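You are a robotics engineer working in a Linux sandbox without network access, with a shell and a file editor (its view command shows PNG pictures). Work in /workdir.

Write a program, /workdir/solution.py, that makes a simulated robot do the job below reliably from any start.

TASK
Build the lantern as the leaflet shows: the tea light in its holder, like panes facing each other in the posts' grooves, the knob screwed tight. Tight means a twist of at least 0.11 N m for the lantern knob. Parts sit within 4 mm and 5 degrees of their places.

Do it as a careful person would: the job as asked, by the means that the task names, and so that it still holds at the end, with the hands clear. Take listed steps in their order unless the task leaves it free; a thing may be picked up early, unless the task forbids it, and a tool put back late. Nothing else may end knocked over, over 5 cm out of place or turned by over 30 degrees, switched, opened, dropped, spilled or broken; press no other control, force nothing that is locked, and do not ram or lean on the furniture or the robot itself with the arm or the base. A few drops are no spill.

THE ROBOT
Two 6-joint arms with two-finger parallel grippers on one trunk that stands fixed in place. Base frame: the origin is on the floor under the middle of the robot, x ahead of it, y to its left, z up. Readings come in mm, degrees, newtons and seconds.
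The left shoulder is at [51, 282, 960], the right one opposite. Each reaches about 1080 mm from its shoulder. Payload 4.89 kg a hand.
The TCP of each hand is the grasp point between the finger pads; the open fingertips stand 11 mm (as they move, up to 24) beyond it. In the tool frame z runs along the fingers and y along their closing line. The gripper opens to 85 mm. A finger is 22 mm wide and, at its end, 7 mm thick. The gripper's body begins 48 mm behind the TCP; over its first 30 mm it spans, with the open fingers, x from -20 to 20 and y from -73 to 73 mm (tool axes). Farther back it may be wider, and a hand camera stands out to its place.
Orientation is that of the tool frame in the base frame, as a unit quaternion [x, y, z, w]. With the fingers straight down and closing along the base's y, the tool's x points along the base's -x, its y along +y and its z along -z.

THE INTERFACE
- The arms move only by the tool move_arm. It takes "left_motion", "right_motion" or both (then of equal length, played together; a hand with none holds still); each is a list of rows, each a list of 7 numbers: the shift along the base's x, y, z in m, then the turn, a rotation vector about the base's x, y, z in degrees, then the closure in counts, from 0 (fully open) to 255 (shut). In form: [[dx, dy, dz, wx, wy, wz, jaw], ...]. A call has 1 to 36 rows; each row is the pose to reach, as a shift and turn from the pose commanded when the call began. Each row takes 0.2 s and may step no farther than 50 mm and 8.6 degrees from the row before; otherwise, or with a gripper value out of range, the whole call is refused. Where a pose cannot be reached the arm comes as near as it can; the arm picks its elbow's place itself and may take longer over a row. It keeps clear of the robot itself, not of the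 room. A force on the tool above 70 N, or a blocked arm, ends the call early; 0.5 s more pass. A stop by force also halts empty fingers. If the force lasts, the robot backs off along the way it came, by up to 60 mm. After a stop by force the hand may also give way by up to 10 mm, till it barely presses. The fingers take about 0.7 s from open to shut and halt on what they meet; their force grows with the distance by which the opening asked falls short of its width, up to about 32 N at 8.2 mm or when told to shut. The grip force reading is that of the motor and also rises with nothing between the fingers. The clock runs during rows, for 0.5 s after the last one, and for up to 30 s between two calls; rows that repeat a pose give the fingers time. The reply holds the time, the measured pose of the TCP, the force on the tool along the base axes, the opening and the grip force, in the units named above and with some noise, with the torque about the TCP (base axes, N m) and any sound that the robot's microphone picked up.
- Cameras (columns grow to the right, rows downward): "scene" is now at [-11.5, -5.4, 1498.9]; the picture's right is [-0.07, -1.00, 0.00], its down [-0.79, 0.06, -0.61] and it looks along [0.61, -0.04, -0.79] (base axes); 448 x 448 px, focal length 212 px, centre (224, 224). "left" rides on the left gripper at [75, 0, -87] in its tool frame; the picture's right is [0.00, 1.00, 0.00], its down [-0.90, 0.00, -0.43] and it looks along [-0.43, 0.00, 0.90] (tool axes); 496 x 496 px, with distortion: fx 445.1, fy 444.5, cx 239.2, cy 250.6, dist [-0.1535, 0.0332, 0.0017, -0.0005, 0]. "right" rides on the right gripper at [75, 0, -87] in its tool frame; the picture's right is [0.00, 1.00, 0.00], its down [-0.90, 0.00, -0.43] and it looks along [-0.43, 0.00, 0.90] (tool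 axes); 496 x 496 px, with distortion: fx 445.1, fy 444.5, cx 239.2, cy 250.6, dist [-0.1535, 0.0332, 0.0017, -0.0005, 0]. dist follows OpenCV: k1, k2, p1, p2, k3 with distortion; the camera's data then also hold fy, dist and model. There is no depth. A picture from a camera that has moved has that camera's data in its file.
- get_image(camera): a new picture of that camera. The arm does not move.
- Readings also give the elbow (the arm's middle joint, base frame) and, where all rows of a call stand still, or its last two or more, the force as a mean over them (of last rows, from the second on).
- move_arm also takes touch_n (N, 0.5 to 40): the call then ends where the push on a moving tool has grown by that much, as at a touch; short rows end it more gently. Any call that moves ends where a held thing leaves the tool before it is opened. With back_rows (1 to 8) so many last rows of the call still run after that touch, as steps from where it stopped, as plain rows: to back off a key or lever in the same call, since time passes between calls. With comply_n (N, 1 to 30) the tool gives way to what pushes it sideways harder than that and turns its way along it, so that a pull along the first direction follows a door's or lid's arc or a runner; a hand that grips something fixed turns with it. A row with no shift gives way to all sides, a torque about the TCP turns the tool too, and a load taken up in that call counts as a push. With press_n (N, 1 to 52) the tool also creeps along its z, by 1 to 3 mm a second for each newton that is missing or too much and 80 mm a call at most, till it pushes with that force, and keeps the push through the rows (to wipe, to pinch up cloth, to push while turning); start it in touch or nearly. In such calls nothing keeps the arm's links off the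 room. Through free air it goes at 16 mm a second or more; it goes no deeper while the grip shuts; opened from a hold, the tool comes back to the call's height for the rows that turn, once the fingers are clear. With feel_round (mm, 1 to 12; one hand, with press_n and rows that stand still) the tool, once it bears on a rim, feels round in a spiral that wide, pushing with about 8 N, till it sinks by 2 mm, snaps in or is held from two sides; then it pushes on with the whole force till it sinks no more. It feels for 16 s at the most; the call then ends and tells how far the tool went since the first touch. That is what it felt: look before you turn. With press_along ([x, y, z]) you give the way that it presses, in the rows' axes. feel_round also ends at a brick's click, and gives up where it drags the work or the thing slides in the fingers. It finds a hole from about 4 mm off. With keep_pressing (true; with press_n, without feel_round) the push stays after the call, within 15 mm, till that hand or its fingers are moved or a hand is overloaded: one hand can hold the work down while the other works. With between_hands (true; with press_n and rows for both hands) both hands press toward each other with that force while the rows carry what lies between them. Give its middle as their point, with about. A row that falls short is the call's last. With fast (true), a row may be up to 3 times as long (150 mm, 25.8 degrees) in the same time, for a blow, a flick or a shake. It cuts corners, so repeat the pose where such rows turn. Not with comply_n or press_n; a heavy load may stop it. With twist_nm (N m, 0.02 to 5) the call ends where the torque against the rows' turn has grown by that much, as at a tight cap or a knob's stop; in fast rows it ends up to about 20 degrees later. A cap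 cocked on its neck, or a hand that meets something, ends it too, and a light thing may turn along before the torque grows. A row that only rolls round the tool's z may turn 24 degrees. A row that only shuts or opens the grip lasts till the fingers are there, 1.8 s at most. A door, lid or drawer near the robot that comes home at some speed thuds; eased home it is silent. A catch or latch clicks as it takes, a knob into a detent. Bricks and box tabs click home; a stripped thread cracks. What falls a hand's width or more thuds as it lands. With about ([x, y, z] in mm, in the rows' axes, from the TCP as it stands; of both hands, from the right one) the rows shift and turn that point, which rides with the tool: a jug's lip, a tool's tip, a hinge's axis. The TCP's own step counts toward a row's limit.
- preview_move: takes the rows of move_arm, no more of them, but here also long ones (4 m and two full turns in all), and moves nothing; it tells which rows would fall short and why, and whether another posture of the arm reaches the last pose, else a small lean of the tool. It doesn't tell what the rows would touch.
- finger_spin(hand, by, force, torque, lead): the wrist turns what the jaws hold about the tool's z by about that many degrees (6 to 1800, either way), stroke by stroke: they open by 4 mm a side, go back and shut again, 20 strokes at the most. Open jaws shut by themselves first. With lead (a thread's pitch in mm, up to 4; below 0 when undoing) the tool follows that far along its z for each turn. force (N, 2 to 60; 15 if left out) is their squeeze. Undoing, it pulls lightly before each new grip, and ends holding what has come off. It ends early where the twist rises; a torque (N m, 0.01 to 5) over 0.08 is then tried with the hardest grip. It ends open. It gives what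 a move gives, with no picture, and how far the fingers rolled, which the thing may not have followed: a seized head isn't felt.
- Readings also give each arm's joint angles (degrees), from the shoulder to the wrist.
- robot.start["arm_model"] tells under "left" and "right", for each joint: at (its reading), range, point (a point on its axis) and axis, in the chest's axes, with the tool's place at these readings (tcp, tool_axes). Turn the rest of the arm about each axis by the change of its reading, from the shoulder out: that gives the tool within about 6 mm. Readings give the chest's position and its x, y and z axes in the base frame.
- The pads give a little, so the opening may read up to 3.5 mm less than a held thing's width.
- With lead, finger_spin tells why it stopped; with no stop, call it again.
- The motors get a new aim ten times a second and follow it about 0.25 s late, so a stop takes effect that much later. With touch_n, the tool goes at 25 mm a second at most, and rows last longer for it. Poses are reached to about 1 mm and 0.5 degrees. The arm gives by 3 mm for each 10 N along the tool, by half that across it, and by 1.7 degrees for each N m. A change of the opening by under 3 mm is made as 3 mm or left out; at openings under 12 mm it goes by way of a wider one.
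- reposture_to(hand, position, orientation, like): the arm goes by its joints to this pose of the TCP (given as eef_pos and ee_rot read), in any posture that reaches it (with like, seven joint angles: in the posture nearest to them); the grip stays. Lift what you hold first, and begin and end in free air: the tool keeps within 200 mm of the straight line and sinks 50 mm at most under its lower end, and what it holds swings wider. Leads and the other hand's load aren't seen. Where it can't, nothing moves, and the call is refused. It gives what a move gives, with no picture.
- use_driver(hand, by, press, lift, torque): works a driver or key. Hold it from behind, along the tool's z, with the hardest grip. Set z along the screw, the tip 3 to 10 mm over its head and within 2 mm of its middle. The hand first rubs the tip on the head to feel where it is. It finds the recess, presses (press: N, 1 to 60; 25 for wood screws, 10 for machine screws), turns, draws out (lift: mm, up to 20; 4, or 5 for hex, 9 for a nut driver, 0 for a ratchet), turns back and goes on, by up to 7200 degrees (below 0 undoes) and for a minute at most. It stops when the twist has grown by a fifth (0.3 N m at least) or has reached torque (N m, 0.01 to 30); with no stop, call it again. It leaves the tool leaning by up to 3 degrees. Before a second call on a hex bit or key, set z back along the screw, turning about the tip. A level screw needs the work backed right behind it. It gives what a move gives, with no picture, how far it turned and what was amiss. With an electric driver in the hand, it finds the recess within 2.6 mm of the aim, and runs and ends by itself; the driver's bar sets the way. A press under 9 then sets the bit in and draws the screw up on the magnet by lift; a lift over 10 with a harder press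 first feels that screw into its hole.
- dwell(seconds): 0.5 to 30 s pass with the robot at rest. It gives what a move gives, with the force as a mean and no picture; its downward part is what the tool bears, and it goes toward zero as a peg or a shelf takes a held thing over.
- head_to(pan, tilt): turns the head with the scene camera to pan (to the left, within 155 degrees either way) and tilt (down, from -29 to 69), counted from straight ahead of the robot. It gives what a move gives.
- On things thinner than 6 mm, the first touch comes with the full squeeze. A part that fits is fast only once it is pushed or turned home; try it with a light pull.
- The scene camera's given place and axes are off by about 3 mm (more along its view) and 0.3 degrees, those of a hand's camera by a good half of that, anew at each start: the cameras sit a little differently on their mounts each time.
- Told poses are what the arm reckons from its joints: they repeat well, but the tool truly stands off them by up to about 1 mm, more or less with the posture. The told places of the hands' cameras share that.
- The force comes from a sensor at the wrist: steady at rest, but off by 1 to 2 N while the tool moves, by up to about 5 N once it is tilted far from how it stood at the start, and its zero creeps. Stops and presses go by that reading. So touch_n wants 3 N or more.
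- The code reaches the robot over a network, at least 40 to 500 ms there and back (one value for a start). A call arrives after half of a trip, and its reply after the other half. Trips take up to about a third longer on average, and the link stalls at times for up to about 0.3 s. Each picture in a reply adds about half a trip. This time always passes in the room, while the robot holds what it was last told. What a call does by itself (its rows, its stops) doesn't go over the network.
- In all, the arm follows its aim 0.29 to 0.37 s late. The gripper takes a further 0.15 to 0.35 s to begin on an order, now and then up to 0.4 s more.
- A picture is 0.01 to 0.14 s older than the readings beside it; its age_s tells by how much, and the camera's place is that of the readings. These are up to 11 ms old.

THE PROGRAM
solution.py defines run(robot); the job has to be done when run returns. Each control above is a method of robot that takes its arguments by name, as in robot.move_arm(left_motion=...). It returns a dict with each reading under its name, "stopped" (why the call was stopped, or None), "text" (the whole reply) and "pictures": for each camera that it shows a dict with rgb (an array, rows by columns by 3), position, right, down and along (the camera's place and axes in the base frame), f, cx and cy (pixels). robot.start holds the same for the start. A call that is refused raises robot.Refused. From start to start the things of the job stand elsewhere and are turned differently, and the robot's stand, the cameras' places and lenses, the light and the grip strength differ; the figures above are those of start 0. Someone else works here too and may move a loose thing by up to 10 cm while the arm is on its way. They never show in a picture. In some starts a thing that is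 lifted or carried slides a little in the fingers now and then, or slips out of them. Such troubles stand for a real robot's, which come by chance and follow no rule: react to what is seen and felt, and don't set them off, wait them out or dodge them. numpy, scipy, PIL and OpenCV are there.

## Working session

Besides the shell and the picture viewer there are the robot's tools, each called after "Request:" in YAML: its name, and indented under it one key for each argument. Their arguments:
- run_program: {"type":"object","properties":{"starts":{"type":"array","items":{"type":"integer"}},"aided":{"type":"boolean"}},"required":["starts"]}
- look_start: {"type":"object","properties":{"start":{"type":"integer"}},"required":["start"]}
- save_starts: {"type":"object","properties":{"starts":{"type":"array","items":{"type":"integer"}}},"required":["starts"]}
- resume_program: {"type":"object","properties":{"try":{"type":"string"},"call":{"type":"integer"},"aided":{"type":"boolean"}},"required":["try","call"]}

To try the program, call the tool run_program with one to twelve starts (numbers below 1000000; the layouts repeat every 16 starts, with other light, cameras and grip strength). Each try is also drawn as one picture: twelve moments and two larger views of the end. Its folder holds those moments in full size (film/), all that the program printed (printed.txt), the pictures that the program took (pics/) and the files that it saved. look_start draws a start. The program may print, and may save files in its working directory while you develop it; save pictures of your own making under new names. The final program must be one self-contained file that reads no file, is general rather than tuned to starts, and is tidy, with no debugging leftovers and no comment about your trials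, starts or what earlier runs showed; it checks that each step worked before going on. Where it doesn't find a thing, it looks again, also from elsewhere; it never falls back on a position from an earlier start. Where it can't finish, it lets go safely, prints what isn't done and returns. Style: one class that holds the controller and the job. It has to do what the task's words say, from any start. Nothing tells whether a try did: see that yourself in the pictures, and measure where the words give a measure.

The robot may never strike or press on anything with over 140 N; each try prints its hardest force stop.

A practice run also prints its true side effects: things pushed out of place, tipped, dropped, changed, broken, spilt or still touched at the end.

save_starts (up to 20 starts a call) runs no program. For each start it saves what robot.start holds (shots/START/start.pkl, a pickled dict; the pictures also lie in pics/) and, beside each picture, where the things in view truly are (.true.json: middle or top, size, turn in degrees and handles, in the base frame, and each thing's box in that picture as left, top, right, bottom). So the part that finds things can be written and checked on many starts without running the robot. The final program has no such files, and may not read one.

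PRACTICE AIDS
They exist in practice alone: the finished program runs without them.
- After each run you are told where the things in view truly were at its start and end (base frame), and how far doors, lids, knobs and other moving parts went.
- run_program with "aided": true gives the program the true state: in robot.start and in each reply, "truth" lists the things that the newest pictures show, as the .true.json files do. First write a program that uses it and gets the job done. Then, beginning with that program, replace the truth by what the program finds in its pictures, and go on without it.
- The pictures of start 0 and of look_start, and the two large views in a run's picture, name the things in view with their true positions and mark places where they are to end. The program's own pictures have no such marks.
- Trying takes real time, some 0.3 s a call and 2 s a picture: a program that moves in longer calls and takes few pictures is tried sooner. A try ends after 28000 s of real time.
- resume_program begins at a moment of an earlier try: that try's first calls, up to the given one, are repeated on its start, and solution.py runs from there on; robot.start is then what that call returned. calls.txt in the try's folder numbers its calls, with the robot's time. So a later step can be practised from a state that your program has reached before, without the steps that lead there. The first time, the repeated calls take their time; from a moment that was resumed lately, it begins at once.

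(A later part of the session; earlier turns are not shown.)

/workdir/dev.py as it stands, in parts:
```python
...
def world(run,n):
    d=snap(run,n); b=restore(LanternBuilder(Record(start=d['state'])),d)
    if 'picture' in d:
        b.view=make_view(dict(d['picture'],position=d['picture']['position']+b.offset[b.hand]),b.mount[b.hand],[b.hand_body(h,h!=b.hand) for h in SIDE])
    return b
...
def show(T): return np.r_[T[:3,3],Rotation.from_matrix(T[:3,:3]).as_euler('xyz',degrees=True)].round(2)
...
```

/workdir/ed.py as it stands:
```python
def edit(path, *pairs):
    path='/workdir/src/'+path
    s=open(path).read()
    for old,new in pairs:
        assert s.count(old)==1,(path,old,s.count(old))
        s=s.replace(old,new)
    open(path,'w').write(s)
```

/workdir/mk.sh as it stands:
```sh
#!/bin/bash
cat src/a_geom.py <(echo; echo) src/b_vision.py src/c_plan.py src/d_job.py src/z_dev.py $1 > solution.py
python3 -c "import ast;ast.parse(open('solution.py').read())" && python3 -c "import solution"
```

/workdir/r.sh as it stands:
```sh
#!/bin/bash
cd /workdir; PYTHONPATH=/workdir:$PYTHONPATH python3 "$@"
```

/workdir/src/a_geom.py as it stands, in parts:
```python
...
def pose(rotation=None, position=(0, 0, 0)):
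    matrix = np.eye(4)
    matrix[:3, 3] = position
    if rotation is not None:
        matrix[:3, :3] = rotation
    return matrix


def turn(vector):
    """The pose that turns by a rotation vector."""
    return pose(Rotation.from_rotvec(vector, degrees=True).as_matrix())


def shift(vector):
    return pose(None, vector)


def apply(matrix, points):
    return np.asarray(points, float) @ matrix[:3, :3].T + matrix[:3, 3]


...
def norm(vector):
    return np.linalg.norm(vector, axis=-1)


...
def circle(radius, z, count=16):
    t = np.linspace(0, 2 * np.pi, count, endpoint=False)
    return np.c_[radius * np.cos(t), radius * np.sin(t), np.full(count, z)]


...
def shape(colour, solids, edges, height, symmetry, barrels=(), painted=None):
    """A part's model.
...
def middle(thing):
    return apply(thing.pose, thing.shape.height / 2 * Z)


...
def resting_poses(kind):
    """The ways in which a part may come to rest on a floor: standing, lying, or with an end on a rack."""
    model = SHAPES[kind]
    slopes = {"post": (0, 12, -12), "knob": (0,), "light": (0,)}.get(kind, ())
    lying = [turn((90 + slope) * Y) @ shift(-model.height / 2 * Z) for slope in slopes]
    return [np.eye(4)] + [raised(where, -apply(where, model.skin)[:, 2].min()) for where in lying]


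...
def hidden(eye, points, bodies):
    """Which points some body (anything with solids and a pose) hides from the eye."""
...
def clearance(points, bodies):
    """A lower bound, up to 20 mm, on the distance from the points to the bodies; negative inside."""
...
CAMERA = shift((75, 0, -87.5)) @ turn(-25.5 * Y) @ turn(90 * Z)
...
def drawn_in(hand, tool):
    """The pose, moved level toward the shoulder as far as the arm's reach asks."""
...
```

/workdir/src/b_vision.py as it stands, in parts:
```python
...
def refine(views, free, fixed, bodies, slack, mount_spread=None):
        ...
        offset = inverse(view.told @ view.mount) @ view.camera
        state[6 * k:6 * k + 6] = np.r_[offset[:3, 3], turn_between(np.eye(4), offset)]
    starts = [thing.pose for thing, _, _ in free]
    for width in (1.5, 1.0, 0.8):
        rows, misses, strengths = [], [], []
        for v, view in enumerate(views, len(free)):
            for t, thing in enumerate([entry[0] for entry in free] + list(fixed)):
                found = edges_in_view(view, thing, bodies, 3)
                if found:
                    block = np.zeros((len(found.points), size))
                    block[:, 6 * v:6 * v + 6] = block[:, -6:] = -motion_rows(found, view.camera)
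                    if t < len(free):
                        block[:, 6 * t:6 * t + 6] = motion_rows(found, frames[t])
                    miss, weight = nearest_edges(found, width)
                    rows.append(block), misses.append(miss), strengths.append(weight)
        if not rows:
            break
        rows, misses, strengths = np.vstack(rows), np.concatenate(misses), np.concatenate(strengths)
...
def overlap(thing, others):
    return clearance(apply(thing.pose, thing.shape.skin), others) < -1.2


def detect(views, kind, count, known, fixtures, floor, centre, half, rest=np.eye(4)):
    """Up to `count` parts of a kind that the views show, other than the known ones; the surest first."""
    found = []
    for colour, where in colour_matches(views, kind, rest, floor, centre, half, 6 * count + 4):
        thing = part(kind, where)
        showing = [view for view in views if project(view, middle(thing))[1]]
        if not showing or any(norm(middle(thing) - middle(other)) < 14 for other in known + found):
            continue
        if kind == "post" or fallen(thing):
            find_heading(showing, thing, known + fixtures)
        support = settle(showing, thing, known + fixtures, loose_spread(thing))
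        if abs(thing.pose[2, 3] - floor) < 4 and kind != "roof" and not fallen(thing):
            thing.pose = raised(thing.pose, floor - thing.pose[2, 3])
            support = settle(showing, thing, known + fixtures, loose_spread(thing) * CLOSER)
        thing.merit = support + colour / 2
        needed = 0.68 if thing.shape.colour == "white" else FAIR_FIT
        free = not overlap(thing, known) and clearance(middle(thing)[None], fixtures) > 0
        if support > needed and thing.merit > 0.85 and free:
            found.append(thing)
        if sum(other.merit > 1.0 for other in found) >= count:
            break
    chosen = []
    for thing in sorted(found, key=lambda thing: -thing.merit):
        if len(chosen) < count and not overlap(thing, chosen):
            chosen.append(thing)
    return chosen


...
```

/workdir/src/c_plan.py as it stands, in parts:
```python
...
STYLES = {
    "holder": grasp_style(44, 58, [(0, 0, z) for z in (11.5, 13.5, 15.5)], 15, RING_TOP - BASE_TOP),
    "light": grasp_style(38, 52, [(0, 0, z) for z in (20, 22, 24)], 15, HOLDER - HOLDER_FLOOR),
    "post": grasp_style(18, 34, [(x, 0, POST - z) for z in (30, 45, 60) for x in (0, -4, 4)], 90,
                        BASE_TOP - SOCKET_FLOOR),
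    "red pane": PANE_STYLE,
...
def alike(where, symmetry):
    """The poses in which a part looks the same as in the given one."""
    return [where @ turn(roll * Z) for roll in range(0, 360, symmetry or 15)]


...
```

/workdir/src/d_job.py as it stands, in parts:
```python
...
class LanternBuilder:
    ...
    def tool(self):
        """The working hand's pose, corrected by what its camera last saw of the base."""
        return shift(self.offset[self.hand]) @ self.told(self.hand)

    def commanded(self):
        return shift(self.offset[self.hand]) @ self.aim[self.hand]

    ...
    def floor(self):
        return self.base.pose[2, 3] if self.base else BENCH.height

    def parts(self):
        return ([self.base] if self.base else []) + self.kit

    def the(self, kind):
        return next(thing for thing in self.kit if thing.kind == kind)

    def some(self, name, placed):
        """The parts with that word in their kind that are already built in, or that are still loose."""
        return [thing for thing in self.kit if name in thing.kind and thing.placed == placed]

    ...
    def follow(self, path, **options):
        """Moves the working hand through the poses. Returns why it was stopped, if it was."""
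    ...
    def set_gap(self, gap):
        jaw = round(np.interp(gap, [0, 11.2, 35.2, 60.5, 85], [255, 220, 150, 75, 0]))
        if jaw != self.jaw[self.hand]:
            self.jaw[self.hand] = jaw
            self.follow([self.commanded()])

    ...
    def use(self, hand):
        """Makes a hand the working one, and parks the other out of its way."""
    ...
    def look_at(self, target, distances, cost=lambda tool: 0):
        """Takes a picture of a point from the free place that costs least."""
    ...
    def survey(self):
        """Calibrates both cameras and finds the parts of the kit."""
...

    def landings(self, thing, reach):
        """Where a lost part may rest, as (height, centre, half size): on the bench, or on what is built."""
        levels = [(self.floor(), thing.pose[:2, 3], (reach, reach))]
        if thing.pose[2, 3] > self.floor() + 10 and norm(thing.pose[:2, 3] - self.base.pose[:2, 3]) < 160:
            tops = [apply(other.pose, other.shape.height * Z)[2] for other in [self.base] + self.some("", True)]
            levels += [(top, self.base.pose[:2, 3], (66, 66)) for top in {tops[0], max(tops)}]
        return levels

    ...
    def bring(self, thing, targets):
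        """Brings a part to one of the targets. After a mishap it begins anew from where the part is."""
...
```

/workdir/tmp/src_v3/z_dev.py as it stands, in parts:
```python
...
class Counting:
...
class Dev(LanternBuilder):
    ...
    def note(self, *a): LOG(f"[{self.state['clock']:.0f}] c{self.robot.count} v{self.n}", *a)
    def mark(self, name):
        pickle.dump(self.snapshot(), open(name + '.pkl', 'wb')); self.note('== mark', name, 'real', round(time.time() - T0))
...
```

```bash
cd /workdir && cat > tmp/e.py <<'E'
from ed import edit
edit('b_vision.py',
('''        free = not overlap(thing, known) and clearance(middle(thing)[None], fixtures) > 0
''','''        free = (clearance(middle(thing)[None], known + fixtures) > 0
                and not overlap(thing, [other for other in known if not other.placed]))
'''))
s=open('/workdir/src/d_job.py').read()
a=s.index('    def landings('); b=s.index('            if found:\n                thing.pose = max(found')
s=s[:a]+'''    def ledges(self, thing):
        """The heights of the base and of what is built on it, if a part may have dropped onto them."""
        if thing.pose[2, 3] < self.floor() + 10 or norm(thing.pose[:2, 3] - self.base.pose[:2, 3]) > 160:
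            return []
        tops = [apply(other.pose, other.shape.height * Z)[2] for other in [self.base] + self.some("", True)]
        return sorted({tops[0], max(tops)})

    def look_past(self, spot, distance, others):
        """Takes a picture of a spot from where the other parts hide little of it."""
        patch = spot + circle(50, 0, 8)
        return self.look_at(spot, [distance], lambda tool: 3 * hidden((tool @ CAMERA)[:3, 3], patch, others).sum())

    def find_again(self, thing):
        """Looks for a part that is no longer where it was, first nearby and then all round."""
        self.use(self.hand)
        views, others = [], [other for other in self.parts() if other is not thing]
        ledges, last = self.ledges(thing), np.r_[thing.pose[:2, 3], self.floor()]
        rise = (ledges[-1] - self.floor()) / 2 if ledges else 0
        nearby = [(0, 0, rise), (-40, 70, rise), (40, -70, rise)]
        for spot in last + np.vstack([nearby, circle(160, 0, 8) @ turn(90 * Z)[:3, :3]]):
            views.append(self.look_past(spot, 380, others))
            places = [(self.floor(), spot[:2], (200, 200))] + [(z, self.base.pose[:2, 3], (66, 66)) for z in ledges]
            found = [match for rest in resting_poses(thing.kind) for place in places if len(views) > 1
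                     for match in detect(views[-3:], thing.kind, 1, others, self.fixtures, *place, rest)]
'''+s[b:]
open('/workdir/src/d_job.py','w').write(s)
E
./r.sh tmp/e.py; cat > tmp/q10.py <<'E'
from dev import *
import sys
for run,kind,n0 in (('022_start95','knob',167),('022_start93','knob',180),('022_start87','frame',144),('018_start104','knob',170)):
    b=world(run,n0); t=b.the(kind)
    b.use=lambda h:None; b.set_gap=lambda g:None
    def travel(tool):
        b.aim[b.hand]=tool; print(show(tool),'eye',(tool@CAMERA)[:3,3],'hid',hidden((tool@CAMERA)[:3,3],b.spot+circle(50,0,8),[o for o in b.parts() if o is not t]).sum(),b.spot,round(time.time()-b.t0,1)); 
    b.travel=travel; b.look=lambda: None
    lp=b.look_past
    def look_past(spot,d,o): b.spot=spot; b.t0=time.time(); return lp(spot,d,o)
    b.look_past=look_past
    import dev; dev.detect=lambda *a:[]
    print(run,b.hand)
    try: b.find_again(t)
    except RuntimeError as e: print(e)
E
./r.sh tmp/q10.py
```

```text
022_start95 right
[ 570.63 -212.98 1054.76  155.     20.   -180.  ] eye [ 473.03 -249.96 1103.63] hid 7 [ 733.07 -105.01  867.48] 0.2
[ 545.18    4.28 1090.42 -155.      5.   -150.  ] eye [ 456.     -4.51 1162.88] hid 2 [693.07 -35.01 867.48] 0.2
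[ 662.55 -175.01 1114.27  180.      5.    180.  ] eye [ 580.21 -175.01 1194.9 ] hid 3 [ 773.07 -175.01  867.48] 0.3
[ 690.19 -265.01 1035.72  180.    -10.    180.  ] eye [ 631.52 -265.01 1134.92] hid 0 [ 733.07 -265.01  768.74] 0.3
[ 735.68 -218.15 1015.53  180.      5.    180.  ] eye [ 653.34 -218.15 1096.16] hid 0 [ 846.21 -218.15  768.74] 0.2
[ 806.38 -279.74  956.02  155.     20.   -150.  ] eye [ 740.34 -360.56 1004.89] hid 0 [ 893.07 -105.01  768.74] 0.2
[ 735.68    8.13 1015.53  180.      5.    180.  ] eye [ 653.34    8.13 1096.16] hid 0 [846.21   8.13 768.74] 0.2
[ 622.55   54.99 1015.53  180.      5.    180.  ] eye [ 540.21   54.99 1096.16] hid 0 [733.07  54.99 768.74] 0.2
[ 577.05    8.13 1035.72  180.    -10.    180.  ] eye [ 518.38    8.13 1134.92] hid 0 [619.93   8.13 768.74] 0.2
[ 530.19 -105.01 1035.72  180.    -10.    180.  ] eye [ 471.52 -105.01 1134.92] hid 0 [ 573.07 -105.01  768.74] 0.2
[ 577.05 -218.15 1035.72  180.    -10.    180.  ] eye [ 518.38 -218.15 1134.92] hid 0 [ 619.93 -218.15  768.74] 0.2
the knob is lost
022_start93 right
[ 670.39    2.71 1114.99  180.      5.    180.  ] eye [ 588.05    2.71 1195.62] hid 8 [780.91   2.71 868.2 ] 0.2
[ 630.39   72.71 1114.99  180.      5.    180.  ] eye [ 548.05   72.71 1195.62] hid 2 [740.91  72.71 868.2 ] 0.2
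[ 712.48 -175.26 1091.15  155.      5.   -180.  ] eye [ 630.85 -212.24 1163.61] hid 3 [820.91 -67.29 868.2 ] 0.2
[ 738.03 -157.29 1036.39  180.    -10.    180.  ] eye [ 679.36 -157.29 1135.59] hid 0 [ 780.91 -157.29  769.41] 0.2
[ 783.53 -110.42 1016.2   180.      5.    180.  ] eye [ 701.19 -110.42 1096.83] hid 0 [ 894.05 -110.42  769.41] 0.2
[ 854.22 -172.01  956.69  155.     20.   -150.  ] eye [ 788.18 -252.84 1005.56] hid 0 [940.91   2.71 769.41] 0.2
[723.42 115.85 979.18 180.    20.   180.  ] eye [ 623.02  115.85 1035.75] hid 0 [894.05 115.85 769.41] 0.2
[ 733.87   54.74 1012.82  155.    -10.   -180.  ] eye [ 673.78   17.76 1103.94] hid 0 [780.91 162.71 769.41] 0.2
[ 557.25  115.85 1016.2   180.      5.    180.  ] eye [ 474.91  115.85 1096.83] hid 0 [667.78 115.85 769.41] 0.2
[ 578.03    2.71 1036.39  180.    -10.    180.  ] eye [ 519.36    2.71 1135.59] hid 0 [620.91   2.71 769.41] 0.2
[ 624.89 -110.42 1036.39  180.    -10.    180.  ] eye [ 566.23 -110.42 1135.59] hid 0 [ 667.78 -110.42  769.41] 0.2
the knob is lost
022_start87 right
[ 646.81   -1.75 1086.5   180.      5.    180.  ] eye [ 564.47   -1.75 1167.13] hid 2 [757.33  -1.75 839.71] 0.2
[ 606.81   68.25 1086.5   180.      5.    180.  ] eye [ 524.47   68.25 1167.13] hid 1 [717.33  68.25 839.71] 0.2
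[ 686.81  -71.75 1086.5   180.      5.    180.  ] eye [ 604.47  -71.75 1167.13] hid 2 [797.33 -71.75 839.71] 0.2
[ 714.45 -161.75 1035.96  180.    -10.    180.  ] eye [ 655.78 -161.75 1135.15] hid 0 [ 757.33 -161.75  768.97] 0.2
[ 759.95 -114.89 1015.76  180.      5.    180.  ] eye [ 677.61 -114.89 1096.39] hid 1 [ 870.47 -114.89  768.97] 0.2
[ 830.64 -176.48  956.26  155.     20.   -150.  ] eye [ 764.61 -257.31 1005.12] hid 0 [917.33  -1.75 768.97] 0.2
[675.8   99.1  956.26 155.    20.   150.  ] eye [ 572.79  115.88 1005.12] hid 0 [870.47 111.38 768.97] 0.2
[ 710.29   50.28 1012.39  155.    -10.   -180.  ] eye [ 650.2    13.3  1103.51] hid 0 [757.33 158.25 768.97] 0.1
[ 533.67  111.38 1015.76  180.      5.    180.  ] eye [ 451.33  111.38 1096.39] hid 0 [644.2  111.38 768.97] 0.2
[ 554.45   -1.75 1035.96  180.    -10.    180.  ] eye [ 495.78   -1.75 1135.15] hid 0 [597.33  -1.75 768.97] 0.2
[ 601.31 -114.89 1035.96  180.    -10.    180.  ] eye [ 542.65 -114.89 1135.15] hid 0 [ 644.2  -114.89  768.97] 0.2
the frame is lost
018_start104 left
[ 583.61 -102.45 1015.48  180.      5.    180.  ] eye [ 501.27 -102.45 1096.11] hid 0 [ 694.13 -102.45  768.69] 0.2
[ 611.25  -32.45 1035.68  180.    -10.    180.  ] eye [ 552.58  -32.45 1134.87] hid 0 [654.13 -32.45 768.69] 0.2
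[ 687.09  -64.48 1012.1  -155.    -10.    180.  ] eye [ 627.    -27.5  1103.23] hid 3 [ 734.13 -172.45  768.69] 0.2
[ 647.09 -154.48 1012.1  -155.    -10.    180.  ] eye [ 587.   -117.5  1103.23] hid 0 [ 694.13 -262.45  768.69] 0.2
[ 636.64 -215.59  978.47  180.     20.    180.  ] eye [ 536.23 -215.59 1035.04] hid 4 [ 807.27 -215.59  768.69] 0.2
[ 745.69    5.52  991.64 -155.      5.    180.  ] eye [ 664.07   42.5  1064.1 ] hid 5 [ 854.13 -102.45  768.69] 0.2
[ 696.74   10.68 1015.48  180.      5.    180.  ] eye [ 614.4    10.68 1096.11] hid 0 [807.27  10.68 768.69] 0.2
[ 651.25   57.55 1035.68  180.    -10.    180.  ] eye [ 592.58   57.55 1134.87] hid 0 [694.13  57.55 768.69] 0.2
[ 538.11   10.68 1035.68  180.    -10.    180.  ] eye [ 479.44   10.68 1134.87] hid 0 [580.99  10.68 768.69] 0.2
[ 491.25 -102.45 1035.68  180.    -10.    180.  ] eye [ 432.58 -102.45 1134.87] hid 0 [ 534.13 -102.45  768.69] 0.2
[ 470.47 -215.59 1015.48  180.      5.    180.  ] eye [ 388.13 -215.59 1096.11] hid 0 [ 580.99 -215.59  768.69] 0.2
the knob is lost
```

```bash
cd /workdir && cat > tmp/e.py <<'E'
from ed import edit
edit('d_job.py',
('''    def look_past(self, spot, distance, others):
        """Takes a picture of a spot from where the other parts hide little of it."""
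        patch = spot + circle(50, 0, 8)
        return self.look_at(spot, [distance], lambda tool: 3 * hidden((tool @ CAMERA)[:3, 3], patch, others).sum())
''','''    def look_past(self, spot, others):
        """Takes a picture of a spot from where the other parts hide little of it."""
        def cost(tool):
            eye = (tool @ CAMERA)[:3, 3]
            return 3 * hidden(eye, spot + circle(50, 0, 8), others).sum() + norm(eye - spot) / 10

        return self.look_at(spot, [380, 500], cost)
'''),
("self.look_past(spot, 380, others)","self.look_past(spot, others)"))
E
./r.sh tmp/e.py; cat > e10.py <<'E'
class Tumbler(Dev):
    drop = None
    def insert(self, target, depth):
        if self.drop is not None:
            where, self.drop = self.drop, None
            self.travel(drawn_in(self.hand, where @ inverse(self.grip)))
            held = self.held
            self.held = None; self.set_gap(STYLES[held.kind].opening); self.follow([self.commanded()] * 6); self.set_gap(0); self.held = held
            self.note('DROPPED', held.kind)
            raise RuntimeError('dropped for the test')
        super().insert(target, depth)
def run(robot):
    b = Tumbler(Counting(robot)); b.survey()
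    r = np.random.default_rng(int(np.asarray(robot.start['pictures']['scene']['rgb']).sum()))
    for kind in ('knob', 'knob', 'light', 'holder', 'knob'):
        t = b.the(kind); home = t.home
        b.drop = shift(b.base.pose[:3, 3] + (r.uniform(-20, 40), r.uniform(-110, -95), r.uniform(60, 110))) @ turn(r.uniform(-25, 25) * X) @ turn(r.uniform(-25, 0) * Y) @ pose(home[:3, :3])
        try: b.bring(t, alike(home, 0)); print(kind, 'back')
        except RuntimeError as e: print('FAILED', kind, e)
    b.mark('end')
E
./mk.sh e10.py
```

```text
(no output)
```

Request:
run_program:
  starts: [95,89,94]

```text
start 95: the program ran to its end; ended at 598 s after 363 calls; force stops 0; side effects: none; picture: runs/023_start95/film.png
truly, at the start (base frame, mm): tea light holder middle [618.0, -19.0, 776.0], turned 30.0 degrees; battery tea light middle [745.0, -235.0, 790.0], turned -90.0 degrees; lantern post middle [655.0, 55.0, 836.0], turned 0.0 degrees; lantern post middle [655.0, 110.0, 836.0], turned -90.0 degrees; lantern post middle [655.0, 165.0, 836.0], turned -180.0 degrees; lantern post middle [655.0, 220.0, 836.0], turned -90.0 degrees; berry pane middle [766.0, 235.0, 821.0], turned -90.0 degrees; blue flower pane middle [766.0, 100.0, 821.0], turned -90.0 degrees; berry pane middle [826.0, 100.0, 821.0], turned -90.0 degrees; blue flower pane middle [826.0, 235.0, 821.0], turned -90.0 degrees; lantern top frame middle [657.0, -355.0, 777.0], turned -90.0 degrees; lantern roof middle [895.0, -292.0, 803.0], turned -76.0 degrees; lantern knob middle [879.0, -125.0, 783.0], turned 75.0 degrees; lantern base middle [730.0, -100.0, 783.0], turned -90.0 degrees; lantern work board middle [735.0, -100.0, 775.0], turned -90.0 degrees
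truly, at the end (base frame, mm): tea light holder middle [618.0, -19.0, 776.0], turned 120.0 degrees; battery tea light middle [744.0, -236.0, 790.0], turned 75.0 degrees; lantern post middle [655.0, 55.0, 836.0], turned 0.0 degrees; lantern post middle [655.0, 110.0, 836.0], turned -90.0 degrees; lantern post middle [655.0, 165.0, 836.0], turned -180.0 degrees; berry pane middle [767.0, 235.0, 821.0], turned -90.0 degrees; blue flower pane middle [767.0, 100.0, 821.0], turned -90.0 degrees; berry pane middle [827.0, 100.0, 821.0], turned -90.0 degrees; blue flower pane middle [827.0, 235.0, 821.0], turned -90.0 degrees; lantern top frame middle [657.0, -355.0, 777.0], turned -90.0 degrees; lantern roof middle [895.0, -292.0, 803.0], turned -76.0 degrees; lantern work board middle [735.0, -100.0, 775.0], turned -90.0 degrees; lantern base middle [730.0, -100.0, 783.0], turned -90.0 degrees; lantern leaflet middle [1033.0, 26.0, 893.0], turned -95.0 degrees
truly, parts that move: drying box door turns from 0 (shut) to 110 (open) degrees: 0 at the start, 0 to 0 on the way, 0 at the end
Starting on the knob again: dropped for the test.
FAILED knob the knob could not be set in
Starting on the knob again: dropped for the test.
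Starting on the knob again: the knob is not where it was.
FAILED knob the knob is out of reach
Starting on the light again: dropped for the test.
light back
Starting on the holder again: dropped for the test.
holder back
FAILED knob the knob is out of reach

start 89: the program ran to its end; ended at 691 s after 402 calls; force stops 0; side effects: none; picture: runs/023_start89/film.png
truly, at the start (base frame, mm): tea light holder middle [660.0, 60.0, 776.0], turned 77.0 degrees; battery tea light middle [695.0, -185.0, 790.0], turned -90.0 degrees; lantern post middle [605.0, 105.0, 836.0], turned 0.0 degrees; lantern post middle [605.0, 160.0, 836.0], turned -90.0 degrees; lantern post middle [605.0, 215.0, 836.0], turned 180.0 degrees; lantern post middle [605.0, 270.0, 836.0], turned -90.0 degrees; berry pane middle [716.0, 285.0, 821.0], turned -90.0 degrees; blue flower pane middle [716.0, 150.0, 821.0], turned -90.0 degrees; berry pane middle [776.0, 150.0, 821.0], turned -90.0 degrees; blue flower pane middle [776.0, 285.0, 821.0], turned -90.0 degrees; lantern top frame middle [607.0, -305.0, 777.0], turned -90.0 degrees; lantern roof middle [869.0, -247.0, 800.0], turned -79.0 degrees; lantern knob middle [799.0, -43.0, 783.0], turned -141.0 degrees; lantern base middle [680.0, -50.0, 783.0], turned -90.0 degrees; lantern work board middle [685.0, -50.0, 775.0], turned -90.0 degrees
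truly, at the end (base frame, mm): tea light holder middle [715.0, -163.0, 776.0], turned 110.0 degrees; battery tea light middle [683.0, -197.0, 790.0], turned -136.0 degrees; lantern post middle [605.0, 105.0, 836.0], turned 0.0 degrees; lantern post middle [605.0, 160.0, 836.0], turned -90.0 degrees; lantern post middle [605.0, 215.0, 836.0], turned 180.0 degrees; lantern post middle [605.0, 270.0, 836.0], turned -90.0 degrees; berry pane middle [717.0, 285.0, 821.0], turned -90.0 degrees; blue flower pane middle [717.0, 150.0, 821.0], turned -90.0 degrees; berry pane middle [777.0, 150.0, 821.0], turned -90.0 degrees; blue flower pane middle [777.0, 285.0, 821.0], turned -90.0 degrees; lantern top frame middle [607.0, -305.0, 777.0], turned -90.0 degrees; lantern roof middle [869.0, -247.0, 800.0], turned -79.0 degrees; lantern knob middle [709.0, -165.0, 786.0], turned 92.0 degrees; lantern base middle [680.0, -50.0, 783.0], turned -90.0 degrees; lantern work board middle [685.0, -50.0, 775.0], turned -90.0 degrees
truly, parts that move: drying box door turns from 0 (shut) to 110 (open) degrees: 0 at the start, 0 to 0 on the way, 0 at the end
Starting on the knob again: a part slipped out of the fingers.
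knob back
Starting on the knob again: dropped for the test.
FAILED knob the knob could not be set in
Starting on the light again: dropped for the test.
light back
Starting on the holder again: dropped for the test.
FAILED holder the holder is lost
Starting on the knob again: dropped for the test.
FAILED knob the knob is out of reach

start 94: the program ran to its end; ended at 490 s after 245 calls; force stops 0; side effects: lantern knob on the floor; picture: runs/023_start94/film.png
truly, at the start (base frame, mm): tea light holder middle [599.0, -43.0, 776.0], turned -93.0 degrees; battery tea light middle [745.0, -235.0, 790.0], turned -90.0 degrees; lantern post middle [655.0, 55.0, 836.0], turned 0.0 degrees; lantern post middle [655.0, 110.0, 836.0], turned -90.0 degrees; lantern post middle [655.0, 165.0, 836.0], turned 180.0 degrees; lantern post middle [655.0, 220.0, 836.0], turned -90.0 degrees; berry pane middle [766.0, 235.0, 821.0], turned -90.0 degrees; blue flower pane middle [766.0, 100.0, 821.0], turned -90.0 degrees; berry pane middle [826.0, 100.0, 821.0], turned -90.0 degrees; blue flower pane middle [826.0, 235.0, 821.0], turned -90.0 degrees; lantern top frame middle [657.0, -355.0, 777.0], turned -90.0 degrees; lantern roof middle [965.0, -340.0, 794.0], turned 50.0 degrees; lantern knob middle [858.0, -125.0, 783.0], turned -79.0 degrees; lantern base middle [730.0, -100.0, 783.0], turned -90.0 degrees; 34 mm flat brush middle [778.0, 602.0, 774.0], turned -155.0 degrees; lantern work board middle [735.0, -100.0, 775.0], turned -90.0 degrees
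truly, at the end (base frame, mm): tea light holder middle [738.0, -200.0, 776.0], turned -93.0 degrees; battery tea light middle [745.0, -245.0, 790.0], turned -163.0 degrees; lantern post middle [655.0, 55.0, 836.0], turned 0.0 degrees; lantern post middle [655.0, 110.0, 836.0], turned -90.0 degrees; lantern post middle [655.0, 165.0, 836.0], turned 180.0 degrees; lantern post middle [655.0, 220.0, 836.0], turned -90.0 degrees; berry pane middle [766.0, 235.0, 821.0], turned -90.0 degrees; blue flower pane middle [766.0, 100.0, 821.0], turned -90.0 degrees; berry pane middle [826.0, 100.0, 821.0], turned -90.0 degrees; blue flower pane middle [826.0, 235.0, 821.0], turned -90.0 degrees; lantern top frame middle [657.0, -355.0, 777.0], turned -90.0 degrees; lantern roof middle [965.0, -340.0, 794.0], turned 50.0 degrees; lantern base middle [730.0, -100.0, 783.0], turned -90.0 degrees; lantern work board middle [735.0, -100.0, 775.0], turned -90.0 degrees
truly, parts that move: drying box door turns from 0 (shut) to 110 (open) degrees: 0 at the start, 0 to 0 on the way, 0 at the end
Starting on the knob again: the knob is not where it was.
Starting on the knob again: dropped for the test.
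FAILED knob the knob is lost
Starting on the knob again: the knob is not where it was.
FAILED knob the knob is out of reach
Starting on the light again: dropped for the test.
light back
Starting on the holder again: dropped for the test.
Starting on the holder again: the holder is not where it was.
Starting on the holder again: the holder is not where it was.
FAILED holder the holder is lost
FAILED knob the knob is out of reach
```

```bash
cd /workdir && for s in 95 89 94; do echo == $s; grep -v "== mark\| gap " runs/023_start$s/log.txt | awk '/tap from/{n++; if(n>2) next} /grip/{if(n>2) next} /plan|MISHAP/{n=0} {print}' | cut -c1-165 | head -70; done
```

```text
== 95
[118] c50 v19 plan knob right 8 [ 876.98 -126.69  803.57 -179.18    8.27 -164.88] [ 879.67 -126.48  768.88    0.      0.      0.  ]
[144] c54 v20 sight knob 0.94 [-0.52 -0.14 -0.33  0.    0.35  0.  ]
[145] c56 v21 sight knob 0.96 [-0.01  0.57 -0.15  0.68 -0.55 -0.  ]
[149] c59 v22 sight knob 0.95 [ 0.42  0.15 -0.13  0.23 -0.01  0.  ]
   !! 63 None ['heard: thud']
[161] c65 v22 DROPPED knob
[161] c65 v22 MISHAP RuntimeError: dropped for the test 0.0 [708.2, -214.9, 896.6]
[170] c72 v24 FOUND knob [ 706.62 -251.16  758.27   -0.18   -0.3     0.  ] moved [ -17.65  -44.32 -107.91]
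[170] c72 v24 placed knob 0.59 [-173.06 -124.67  -10.6    -0.18   -0.3    -0.  ]
[170] c72 v24 plan knob right 10 [ 706.44 -251.05  793.15 -179.66    0.08 -135.  ] [ 879.67 -126.48  768.88    0.      0.    -30.  ]
[179] c75 v25 sight knob 0.86 [-0.25  0.92  0.27  0.71 -0.5  -0.01]
[180] c77 v26 sight knob 0.83 [-0.02  0.22  0.02  0.19  0.13  0.  ]
[184] c80 v27 sight knob 0.79 [ 0.45  0.05  0.04  0.   -0.64  0.  ]
[195] c86 v29 grip 0.8 [-0.7  -1.39 -0.59  0.19  0.27 -0.02] off [-0.08  0.01  0.  ] at [ 0.7  -0.79 33.11 -0.28  0.38  0.07]
[197] c89 v31 grip 0.77 [ 0.48  0.09 -0.14  0.01 -1.06 -0.21] off [ 0.01  0.   -0.  ] at [-0.03 -0.4  17.47  0.62 -0.97  0.28]
[204] c92 v31 tap from [ 0.34 -0.17  9.16] to [-0.06  0.23 -7.64] [-1.2, 0.4, -0.1]
[204] c94 v33 grip 0.77 [-0.21  0.06  0.18  0.02 -0.25 -0.18] off [ 0.02 -0.   -0.  ] at [ 0.04  0.44 -7.83  0.34 -0.2   0.35]
[208] c98 v35 placed knob 0.76 [ 0.67 -0.49 -9.01  0.79 -0.78  0.34]
[208] c98 v35 plan knob right 8 [ 876.96 -128.08  794.52  179.99    9.11 -164.65] [ 879.67 -126.48  768.88    0.      0.    -30.  ]
[214] c101 v36 sight knob 0.85 [ 0.26  0.06 -0.05  0.31 -0.15 -0.01]
[216] c103 v37 sight knob 0.89 [ 0.18  0.03 -0.26 -0.1  -0.09  0.01]
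[219] c106 v38 sight knob 0.79 [-0.31  0.12 -0.06  0.07  0.33  0.  ]
[229] c112 v40 grip 0.78 [-0.54 -1.13 -0.02 -0.03  0.43 -0.03] off [-0.38  0.   -0.02] at [ 0.76 -0.61 32.82 -0.55  0.28 -0.12]
[231] c115 v42 grip 0.75 [-0.25 -0.08  0.52 -0.04 -0.81  0.09] off [-0.1   0.   -0.01] at [ 0.39  0.65 16.08  0.68 -0.49 -0.3 ]
[238] c118 v42 tap from [0.21 0.32 9.16] to [ 0.11 -0.08 -6.94] [-0.2, 0.3, -0.1]
[238] c120 v44 grip 0.74 [ 0.28 -0.07 -0.36 -0.03  0.86  0.01] off [0.07 0.   0.  ] at [-0.29 -0.54 -6.64 -0.46  0.28 -0.21]
[241] c124 v46 placed knob 0.77 [-0.41 -0.55 -9.38  0.2  -0.53 -0.21]
[241] c124 v46 plan knob right 8 [ 876.29 -127.33  794.18 -179.77    8.52 -165.17] [ 879.67 -126.48  768.88    0.      0.    -30.  ]
[247] c127 v47 sight knob 0.86 [-0.02  0.16 -0.32  0.28 -0.46 -0.01]
[249] c129 v48 sight knob 0.9 [ 0.54  0.21 -0.03  0.2  -0.05  0.  ]
[253] c132 v49 sight knob 0.8 [-0.52  0.1  -0.04 -0.32  0.65  0.01]
[262] c138 v51 grip 0.74 [-0.35 -1.4   0.11  0.27 -0.58 -0.02] off [0.02 0.   0.  ] at [ 1.52 -0.45 32.66  0.02 -0.72 -0.17]
[264] c141 v53 grip 0.76 [ 0.23  0.27 -0.09 -0.02  0.08 -0.19] off [0.32 0.   0.01] at [-0.02 -0.06 16.61  0.14  0.05 -0.05]
[271] c144 v53 tap from [-0.04 -0.05  8.91] to [-0.24  0.05 -7.19] [-0.3, -0.1, -0.6]
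[271] c146 v55 grip 0.66 [-0.12 -0.15 -0.04  0.1   0.09  0.05] off [-0.13 -0.   -0.01] at [-0.16 -0.23 -7.14  0.01  0.04 -0.11]
[275] c150 v57 placed knob 0.75 [-0.7  -0.68 -9.41  0.12 -0.41 -0.11]
[275] c150 v57 plan knob right 8 [ 876.07 -127.3   794.16 -179.8     8.37 -165.08] [ 879.67 -126.48  768.88    0.      0.    -30.  ]
[281] c153 v58 sight knob 0.84 [ 0.37  0.13 -0.08  0.51 -0.22  0.  ]
[282] c155 v59 sight knob 0.88 [ 0.31  0.21 -0.05  0.02 -0.26  0.  ]
[286] c158 v60 sight knob 0.81 [-0.2  -0.24 -0.11 -0.22  0.53  0.  ]
[295] c164 v62 grip 0.76 [-0.17 -1.35  0.06  0.05 -0.72 -0.11] off [-0.08  0.   -0.  ] at [ 1.06 -0.76 32.9   0.45 -0.54 -0.04]
[297] c167 v64 grip 0.74 [-0.1   0.3   0.28  0.07 -0.1  -0.03] off [ 0.01 -0.    0.  ] at [ 0.06  1.02 16.53  0.28 -0.22 -0.03]
[304] c170 v64 tap from [ 0.36 -0.25  8.83] to [ 0.46 -0.15 -6.87] [-0.2, 0.2, 0.2]
[304] c172 v66 grip 0.67 [-0.17 -0.21  0.   -0.14  0.37  0.06] off [-0.12  0.   -0.  ] at [ 0.46 -0.06 -6.87  0.12  0.15 -0.07]
[307] c176 v68 placed knob 0.74 [ 0.19 -1.07 -9.12  0.53 -0.68 -0.07]
[307] c176 v68 plan knob right 8 [ 876.38 -128.21  794.42 -179.9     8.85 -165.05] [ 879.67 -126.48  768.88    0.      0.    -30.  ]
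[314] c179 v69 sight knob 0.86 [ 0.04 -0.09 -0.32  0.37 -0.32  0.  ]
[315] c181 v70 sight knob 0.85 [ 0.44  0.03 -0.12 -0.16  0.05  0.  ]
[319] c184 v71 sight knob 0.82 [-0.22  0.15 -0.03 -0.32  0.1   0.  ]
[328] c190 v73 grip 0.74 [-0.49 -1.12  0.11  0.18 -0.54 -0.17] off [0.04 0.   0.  ] at [ 1.7  -0.68 32.92  0.23 -0.51 -0.  ]
[330] c193 v75 grip 0.73 [-0.4   0.02  0.63 -0.08 -0.27 -0.18] off [0.29 0.   0.01] at [ 0.7   0.4  16.95  0.27 -0.23  0.19]
[337] c196 v75 tap from [ 0.01 -0.    8.95] to [ 0.21  0.1  -6.75] [0.1, 0.0, 0.0]
[337] c198 v77 grip 0.71 [ 0.64 -0.06 -0.49 -0.19  0.69  0.36] off [ 0.1  -0.    0.01] at [-0.55 -0.46 -6.36 -0.05  0.43 -0.15]
[341] c202 v79 placed knob 0.76 [-0.36 -1.56 -9.07  0.51 -0.26 -0.14]
[341] c202 v79 plan knob right 8 [ 875.89 -128.48  794.48  179.82    8.54 -165.17] [ 879.67 -126.48  768.88    0.      0.    -30.  ]
[347] c205 v80 sight knob 0.86 [ 0.25  0.03 -0.19  0.28 -0.28  0.  ]
[348] c207 v81 sight knob 0.88 [ 0.47  0.03 -0.1   0.21 -0.48  0.  ]
[352] c210 v82 sight knob 0.79 [-0.2   0.07 -0.09  0.12  0.3   0.  ]
[360] c216 v84 grip 0.74 [-0.31 -1.08  0.12 -0.05  0.65  0.08] off [0.17 0.   0.01] at [ 0.87 -0.83 33.21 -0.43  0.52 -0.21]
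[362] c219 v86 grip 0.76 [-0.4  -0.16  0.29 -0.02 -0.68 -0.13] off [-0.15 -0.   -0.01] at [ 0.12  0.22 16.7   0.4  -0.41 -0.09]
[369] c222 v86 tap from [-0.03 -0.01  9.37] to [-0.03  0.09 -6.83] [-0.6, -0.1, -0.1]
[369] c224 v88 grip 0.73 [-0.08  0.13  0.07  0.01 -0.41  0.  ] off [ 0.06 -0.    0.  ] at [ 0.09  0.38 -6.87  0.33 -0.25 -0.09]
[373] c228 v90 placed knob 0.77 [ 1.71 -1.45 -9.18  0.69 -0.77 -0.09]
[373] c228 v90 plan knob right 8 [ 877.41 -129.36  794.35 -179.94    9.03 -165.07] [ 880.45 -127.14  759.55    0.      0.    -29.65]
[379] c231 v91 sight knob 0.86 [ 0.45  0.22 -0.15  0.41 -0.05 -0.01]
[380] c233 v92 sight knob 0.9 [ 0.    0.02 -0.12  0.07 -0.23  0.  ]
[384] c236 v93 sight knob 0.79 [-0.16 -0.03 -0.11 -0.16  0.56  0.  ]
   !! 240 None ['heard: thud']
[395] c242 v93 DROPPED knob
[395] c242 v93 MISHAP RuntimeError: dropped for the test 0.0 [717.4, -207.0, 889.0]
== 89
[111] c48 v19 plan knob right 0 [ 798.88  -41.7   804.15  179.72   -0.3  -165.  ] [798.66 -41.59 769.27   0.     0.     0.  ]
[150] c52 v20 sight knob 0.88 [-0.3  -0.5   0.   -0.2  -0.49  0.  ]
[152] c54 v21 sight knob 0.85 [-0.13 -0.17 -0.09 -0.1  -0.12  0.  ]
[156] c57 v22 sight knob 0.84 [ 0.47  0.18  0.02  0.38 -0.19 -0.  ]
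   !! 60 stopped in row 6 (right hand): the held thing left the tool; the commanded pose is now the measured one ['heard: thud']
[161] c60 v22 MISHAP RuntimeError: a part slipped out of the fingers 0.0 [691.6, -118.7, 891.5]
[171] c67 v24 FOUND knob [770.76 -74.3  776.03 -14.7   81.4  -15.62] moved [ 68.65  45.41 -82.83]
[171] c67 v24 placed knob 0.41 [-27.9  -32.71   6.76 -14.7   81.4  -15.63]
[171] c67 v24 plan knob right 179 [794.2  -74.01 795.1  177.66  21.66  -1.95] [798.66 -41.59 769.27   0.     0.   105.  ]
[187] c71 v25 sight knob 0.95 [ -0.69   0.34  -4.1    9.63 -18.1    8.03]
[188] c73 v26 sight knob 0.74 [-0.63  0.27  0.52  1.74  2.46  1.47]
[193] c76 v27 sight knob 0.64 [ 0.94  0.9  -0.41  3.37 -3.2   2.54]
[210] c83 v29 grip 0.96 [ 4.18 -0.11 -3.05  0.04 -1.04  0.25] off [-0.08 -0.34  0.09] at [-1.18  0.09 37.7   0.01  1.02  0.08]
[212] c86 v31 grip 0.94 [-0.1   0.    0.23 -0.08 -0.02  0.01] off [ 0.17 -0.21  0.1 ] at [ 0.08 -0.3  16.86  0.2  -0.08  0.03]
[216] c88 v31 tap from [0.41 0.23 8.94] to [0.27 0.35 0.56] [-3.3, 1.1, 1.0]
[216] c90 v33 grip 0.98 [-0.06 -0.09  0.03  0.   -0.05 -0.04] off [ 0.09 -0.18  0.08] at [ 0.05 -0.32  0.56  0.17 -0.03  0.05]
[220] c94 v35 placed knob 0.96 [-0.04 -0.16 -0.73  0.22  0.11  0.05]
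[220] c94 v35 plan knob right 0 [ 798.94  -41.48  803.42 -179.89   -0.22 -164.95] [798.66 -41.59 769.27   0.     0.   105.  ]
[229] c97 v36 sight knob 0.92 [ 0.55 -0.22 -0.15 -0.54 -0.26  0.  ]
[230] c99 v37 sight knob 0.99 [ 0.49  0.06  0.   -0.38 -0.06  0.  ]
[234] c102 v38 sight knob 0.93 [-0.32  0.12 -0.01 -0.09 -0.45  0.  ]
   !! 106 None ['heard: thud']
[247] c108 v38 DROPPED knob
[247] c108 v38 MISHAP RuntimeError: dropped for the test 0.0 [712.7, -144.2, 908.1]
[260] c115 v40 FOUND knob [ 738.46 -134.47  760.39    0.07   -0.26   -0.  ] moved [  23.31   19.46 -114.4 ]
[260] c115 v40 placed knob 0.48 [ -74.14   82.2    -8.88    0.07   -0.26 -105.  ]
[260] c115 v40 plan knob right 15 [ 738.3  -134.51  795.27  179.74    0.07  120.  ] [798.66 -41.59 769.27   0.     0.    75.  ]
[271] c118 v41 sight knob 0.8 [ 0.44 -0.9  -0.21 -0.8  -0.2   0.01]
[272] c120 v42 sight knob 0.77 [-0.53 -0.44 -0.15 -0.57  0.46  0.  ]
[276] c123 v43 sight knob 0.82 [ 0.25 -0.52 -0.01 -0.59  0.19  0.  ]
[288] c129 v45 grip 0.69 [-0.64  0.92 -0.52 -0.01 -0.84 -0.03] off [-0.37  0.37 -0.84] at [ 1.23  0.03 32.21 -0.68 -0.54  0.09]
[290] c132 v47 grip 0.72 [ 0.45  0.13 -0.23  0.09 -0.6   0.04] off [0.07 0.13 0.15] at [ 0.26  0.28 16.8  -0.82 -0.58  0.05]
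[297] c135 v47 tap from [-0.06  0.33  8.29] to [-0.06 -0.07 -6.91] [0.8, -0.6, 0.6]
[297] c137 v49 grip 0.79 [-0.11  0.24  0.01  0.14  0.52  0.09] off [-0.1   0.01  0.16] at [-0.01  0.34 -6.76  0.22  0.32 -0.04]
[300] c141 v51 placed knob 0.83 [-0.36  0.52 -9.76 -0.08  0.25 -0.04]
[300] c141 v51 plan knob right 0 [ 798.06  -41.64  794.39 -179.74   -0.06 -165.03] [798.66 -41.59 769.27   0.     0.    75.  ]
[306] c144 v52 sight knob 0.88 [ 0.58  0.57  0.12 -1.1  -1.09  0.  ]
[307] c146 v53 sight knob 0.76 [ 0.49 -0.29 -0.14 -0.05 -0.28  0.  ]
[310] c149 v54 sight knob 0.83 [-0.04 -0.22  0.01 -0.19  1.15  0.01]
[319] c155 v56 grip 0.7 [-0.16  0.68 -0.52 -0.14 -0.24 -0.02] off [ 0.13 -0.03 -0.1 ] at [ 0.66  0.22 32.44 -0.19 -0.39 -0.03]
[321] c158 v58 grip 0.73 [-0.07  0.05 -0.32 -0.03 -0.23 -0.07] off [-0.13  0.09  0.05] at [ 0.7   0.41 16.91 -0.38 -0.54  0.04]
[327] c161 v58 tap from [-0.29 -0.04  9.01] to [-0.06 -0.08 -7.59] [-0.2, -0.5, 0.8]
[327] c163 v60 grip 0.85 [ 0.72  0.15  0.14  0.08 -0.24  0.01] off [0.31 0.11 0.16] at [-0.12  0.35 -7.58 -0.29 -0.2   0.03]
[331] c167 v62 placed knob 0.87 [ 0.79  1.13 -9.4  -0.22 -0.91  0.03]
[331] c167 v62 plan knob right 0 [ 797.5   -41.02  794.74  179.32    0.65 -164.98] [798.66 -41.59 769.27   0.     0.    75.  ]
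[336] c170 v63 sight knob 0.89 [ 0.31  0.2   0.15 -0.69  0.02  0.01]
[338] c172 v64 sight knob 0.75 [ 0.12 -0.33 -0.07 -0.51 -0.07  0.01]
[341] c175 v65 sight knob 0.81 [ 0.21 -0.15 -0.03 -0.03  0.48  0.  ]
[349] c181 v67 grip 0.7 [-0.55  0.69  0.21 -0.07 -0.88  0.02] off [-0.18  0.06 -0.09] at [ 1.19 -0.41 32.04 -0.85 -0.8  -0.07]
[351] c184 v69 grip 0.74 [ 0.14  0.17  0.07 -0.04 -0.01 -0.02] off [ 0.18 -0.21  0.13] at [ 0.05 -0.21 16.38 -0.02 -0.13  0.05]
[358] c187 v69 tap from [ 0.24 -0.12  8.18] to [-0.36 -0.02 -7.12] [0.4, -0.1, 0.9]
[358] c189 v71 grip 0.78 [ 0.31 -0.    0.05 -0.1   0.65 -0.05] off [0.23 0.2  0.25] at [-0.12  0.72 -6.91  0.7   0.15  0.11]
[362] c193 v73 placed knob 0.82 [-0.63  0.98 -9.53  0.44  0.29  0.11]
[362] c193 v73 plan knob right 0 [ 797.86  -41.84  794.62 -179.97   -0.53 -164.89] [798.66 -41.59 769.27   0.     0.    75.  ]
[367] c196 v74 sight knob 0.87 [ 0.26  0.43  0.02 -0.63 -0.63  0.  ]
[368] c198 v75 sight knob 0.72 [ 0.48 -0.33 -0.02 -0.5  -0.31  0.  ]
[372] c201 v76 sight knob 0.8 [ 0.42 -0.47 -0.08 -0.51  0.71  0.01]
[381] c207 v78 grip 0.72 [-0.06  1.01 -0.17 -0.11 -0.78 -0.01] off [ 0.12  0.07 -0.08] at [ 1.17 -0.36 32.09 -0.64 -0.74  0.3 ]
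[383] c210 v80 grip 0.75 [-0.24 -0.32 -0.01 -0.03 -0.13 -0.09] off [-0.12  0.2   0.03] at [ 0.37 -0.3  16.33 -0.34 -0.29  0.39]
[392] c215 v80 tap from [-0.22 -0.25  9.33] to [ 0.18 -0.25 -6.67] [-0.2, -1.2, 1.5]
[392] c217 v82 grip 0.8 [ 0.34  0.12 -0.26  0.01  0.07 -0.09] off [-0.06 -0.    0.18] at [-0.29  0.2  -6.22  0.04 -0.12  0.26]
[396] c221 v84 placed knob 0.9 [ 0.83  1.07 -9.63 -0.36 -0.57  0.26]
[396] c221 v84 plan knob right 0 [ 797.54  -40.79  794.52  179.68    0.6  -164.74] [798.66 -41.59 769.27   0.     0.    75.  ]
[401] c224 v85 sight knob 0.89 [ 0.22  0.27  0.08 -0.49 -0.64  0.01]
[402] c226 v86 sight knob 0.77 [ 0.41 -0.02  0.02 -0.09 -0.35  0.  ]
[406] c229 v87 sight knob 0.82 [ 0.17 -0.99 -0.02 -0.6   1.3   0.01]
[414] c235 v89 grip 0.73 [-0.25  0.9   0.2  -0.08 -0.8   0.02] off [0.23 0.08 0.13] at [ 1.3   0.13 32.56 -0.71 -0.62  0.38]
[416] c238 v91 grip 0.72 [ 0.05 -0.35 -0.17  0.   -0.53 -0.04] off [-0.25  0.18 -0.2 ] at [ 0.33  0.09 16.92 -0.64 -0.67  0.42]
[423] c241 v91 tap from [ 0.15 -0.1   8.03] to [ 0.05  0.2  -6.47] [-0.3, -0.7, 0.9]
[423] c243 v93 grip 0.83 [-0.02  0.18  0.15 -0.02  0.51  0.06] off [0.05 0.   0.09] at [ 0.27  0.25 -6.53  0.1   0.06  0.36]
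== 94
[124] c50 v19 plan knob right 3 [ 857.28 -126.46  803.71 -179.65    0.32 -165.  ] [ 857.52 -126.61  768.83    0.      0.      0.  ]
[152] c54 v20 sight knob 0.96 [-0.02  0.42 -0.3   0.15  0.05 -0.  ]
[154] c56 v21 sight knob 0.03 [0. 0. 0. 0. 0. 0.]
[154] c56 v21 MISHAP RuntimeError: the knob is not where it was 43.2 [857.4, -126.2, 826.3]
[164] c64 v25 FOUND knob [834.32 -76.78 768.78  -0.    -0.01  -0.  ] moved [-22.87  53.16  -1.29]
[164] c64 v25 placed knob 0.35 [-23.21  49.83  -0.05  -0.    -0.01  -0.  ]
[164] c64 v25 plan knob right 2 [ 834.31  -76.77  803.66 -179.99    0.01 -165.  ] [ 857.52 -126.61  768.83    0.      0.      0.  ]
[172] c67 v26 sight knob 0.97 [ 0.31  0.3  -0.18  0.04 -0.29  0.  ]
[173] c69 v27 sight knob 0.92 [ 0.25  0.24 -0.16  0.09 -0.31  0.  ]
[177] c72 v28 sight knob 0.96 [-0.23 -0.05 -0.05  0.1   0.08 -0.  ]
   !! 77 None ['heard: thud']
[190] c78 v28 DROPPED knob
[190] c78 v28 MISHAP RuntimeError: dropped for the test 0.0 [738.5, -209.1, 874.8]
[228] c103 v39 plan knob right 1 [ 737.46 -209.76  874.44  165.53   21.48 -155.39] [834.88 -76.24 768.44   0.     0.   -15.  ]
[233] c106 v40 sight knob 0.22 [0. 0. 0. 0. 0. 0.]
[233] c106 v40 MISHAP RuntimeError: the knob is not where it was 43.9 [737.8, -209.0, 962.4]
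[253] c120 v46 FOUND knob [1159.22  -69.49  760.32   -4.01   57.41 -170.46] moved [414.14 127.2  -82.7 ]
[253] c120 v46 placed knob 0.67 [ 311.55   90.47   -8.12   -4.01   57.41 -155.46]
[253] c120 v46 plan light right 0 [ 744.36 -236.11  805.43 -179.61   -0.54  180.  ] [ 744.01 -236.36  768.74    0.      0.     -0.  ]
[259] c123 v47 sight light 0.96 [ 0.05  0.   -0.18  0.03 -0.62  0.  ]
[261] c125 v48 sight light 0.96 [ 0.13  0.3   0.01  0.28 -0.44  0.  ]
[266] c128 v49 sight light 0.96 [ 0.17 -0.09 -0.01 -0.36 -0.17  0.  ]
[278] c134 v49 DROPPED light
[278] c134 v49 MISHAP RuntimeError: dropped for the test 0.0 [727.4, -188.6, 880.8]
[288] c141 v51 FOUND light [ 731.05 -200.8   768.78   -0.53    0.6    -0.  ] moved [ -0.25  -0.46 -76.98]
[288] c141 v51 placed light 0.59 [-12.96  35.56   0.04  -0.53   0.6   -0.  ]
[288] c141 v51 plan light right 4 [ 731.44 -200.46  805.47  179.4    -0.53  -90.  ] [ 744.01 -236.36  768.74    0.      0.    -75.  ]
[300] c144 v52 sight light 0.95 [ 0.22  0.63 -0.34 -0.1  -0.68  0.  ]
[302] c146 v53 sight light 0.99 [-0.12  0.2  -0.09 -0.01  0.04  0.  ]
[306] c149 v54 sight light 0.96 [ 0.    0.06 -0.1  -0.23  0.13  0.  ]
[318] c155 v56 grip 0.8 [ 0.07 -0.5  -0.98  0.04  1.23  0.09] off [0.   0.17 0.1 ] at [ 0.42 -0.61 41.09 -1.23 -0.04 -0.03]
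[321] c158 v58 grip 0.81 [ 0.05  0.42 -0.54  0.11 -0.49 -0.28] off [-0.   -0.38 -0.27] at [ 0.31 -0.41 24.77  0.42 -0.07  0.24]
[329] c161 v58 tap from [ 0.3  -0.17 16.06] to [ 0.3  -0.07  0.86] [0.1, 0.4, -0.3]
[329] c163 v60 grip 0.84 [ 0.13 -0.44  0.54  0.03  1.88  0.12] off [0.   0.28 0.25] at [ 0.32 -0.68  0.57 -1.9   0.08 -0.34]
[333] c167 v62 placed light 0.88 [ 0.59 -0.33  0.32 -0.54 -0.38 -0.34]
[333] c167 v62 plan holder left 4 [598.4  -44.39 796.2  179.15  -0.22 150.  ] [598.51 -43.99 768.79   0.     0.    -0.  ]
[346] c172 v63 sight holder 0.97 [ 0.18 -0.1  -0.36 -0.65 -0.06  0.  ]
[348] c174 v64 sight holder 0.9 [ 0.4  -0.13 -0.07 -0.45 -0.06  0.01]
[352] c177 v65 sight holder 0.97 [ 0.06 -0.04  0.03 -0.1  -0.07  0.  ]
[364] c183 v65 DROPPED holder
[364] c183 v65 MISHAP RuntimeError: dropped for the test 0.0 [740.7, -197.9, 882.9]
[376] c190 v67 FOUND holder [ 721.17 -199.35  786.07    0.41    1.35    0.01] moved [-28.62   3.12 -69.66]
[376] c190 v67 placed holder 0.61 [ 122.66 -155.36   17.28    0.41    1.35    0.01]
[376] c190 v67 plan holder right 5 [ 721.82 -199.55  813.47  178.65    0.41  -90.  ] [598.51 -43.99 768.79   0.     0.   -60.  ]
[390] c194 v68 sight holder 0.22 [0. 0. 0. 0. 0. 0.]
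[390] c194 v68 MISHAP RuntimeError: the holder is not where it was 58.3 [721.3, -198.8, 878.4]
[435] c218 v79 FOUND holder [ 725.17 -199.7   784.45    0.53    0.99    0.01] moved [ 3.99 -0.35 -1.62]
[435] c218 v79 placed holder 0.55 [198.18  31.84  15.66   0.53   0.99  60.01]
[435] c218 v79 plan holder right 4 [ 725.64 -199.96  811.85  179.01    0.53  -90.  ] [598.51 -43.99 768.79   0.     0.   -60.  ]
[443] c221 v80 sight holder 0.21 [0. 0. 0. 0. 0. 0.]
[443] c221 v80 MISHAP RuntimeError: the holder is not where it was 58.3 [725.2, -198.8, 877.1]
```

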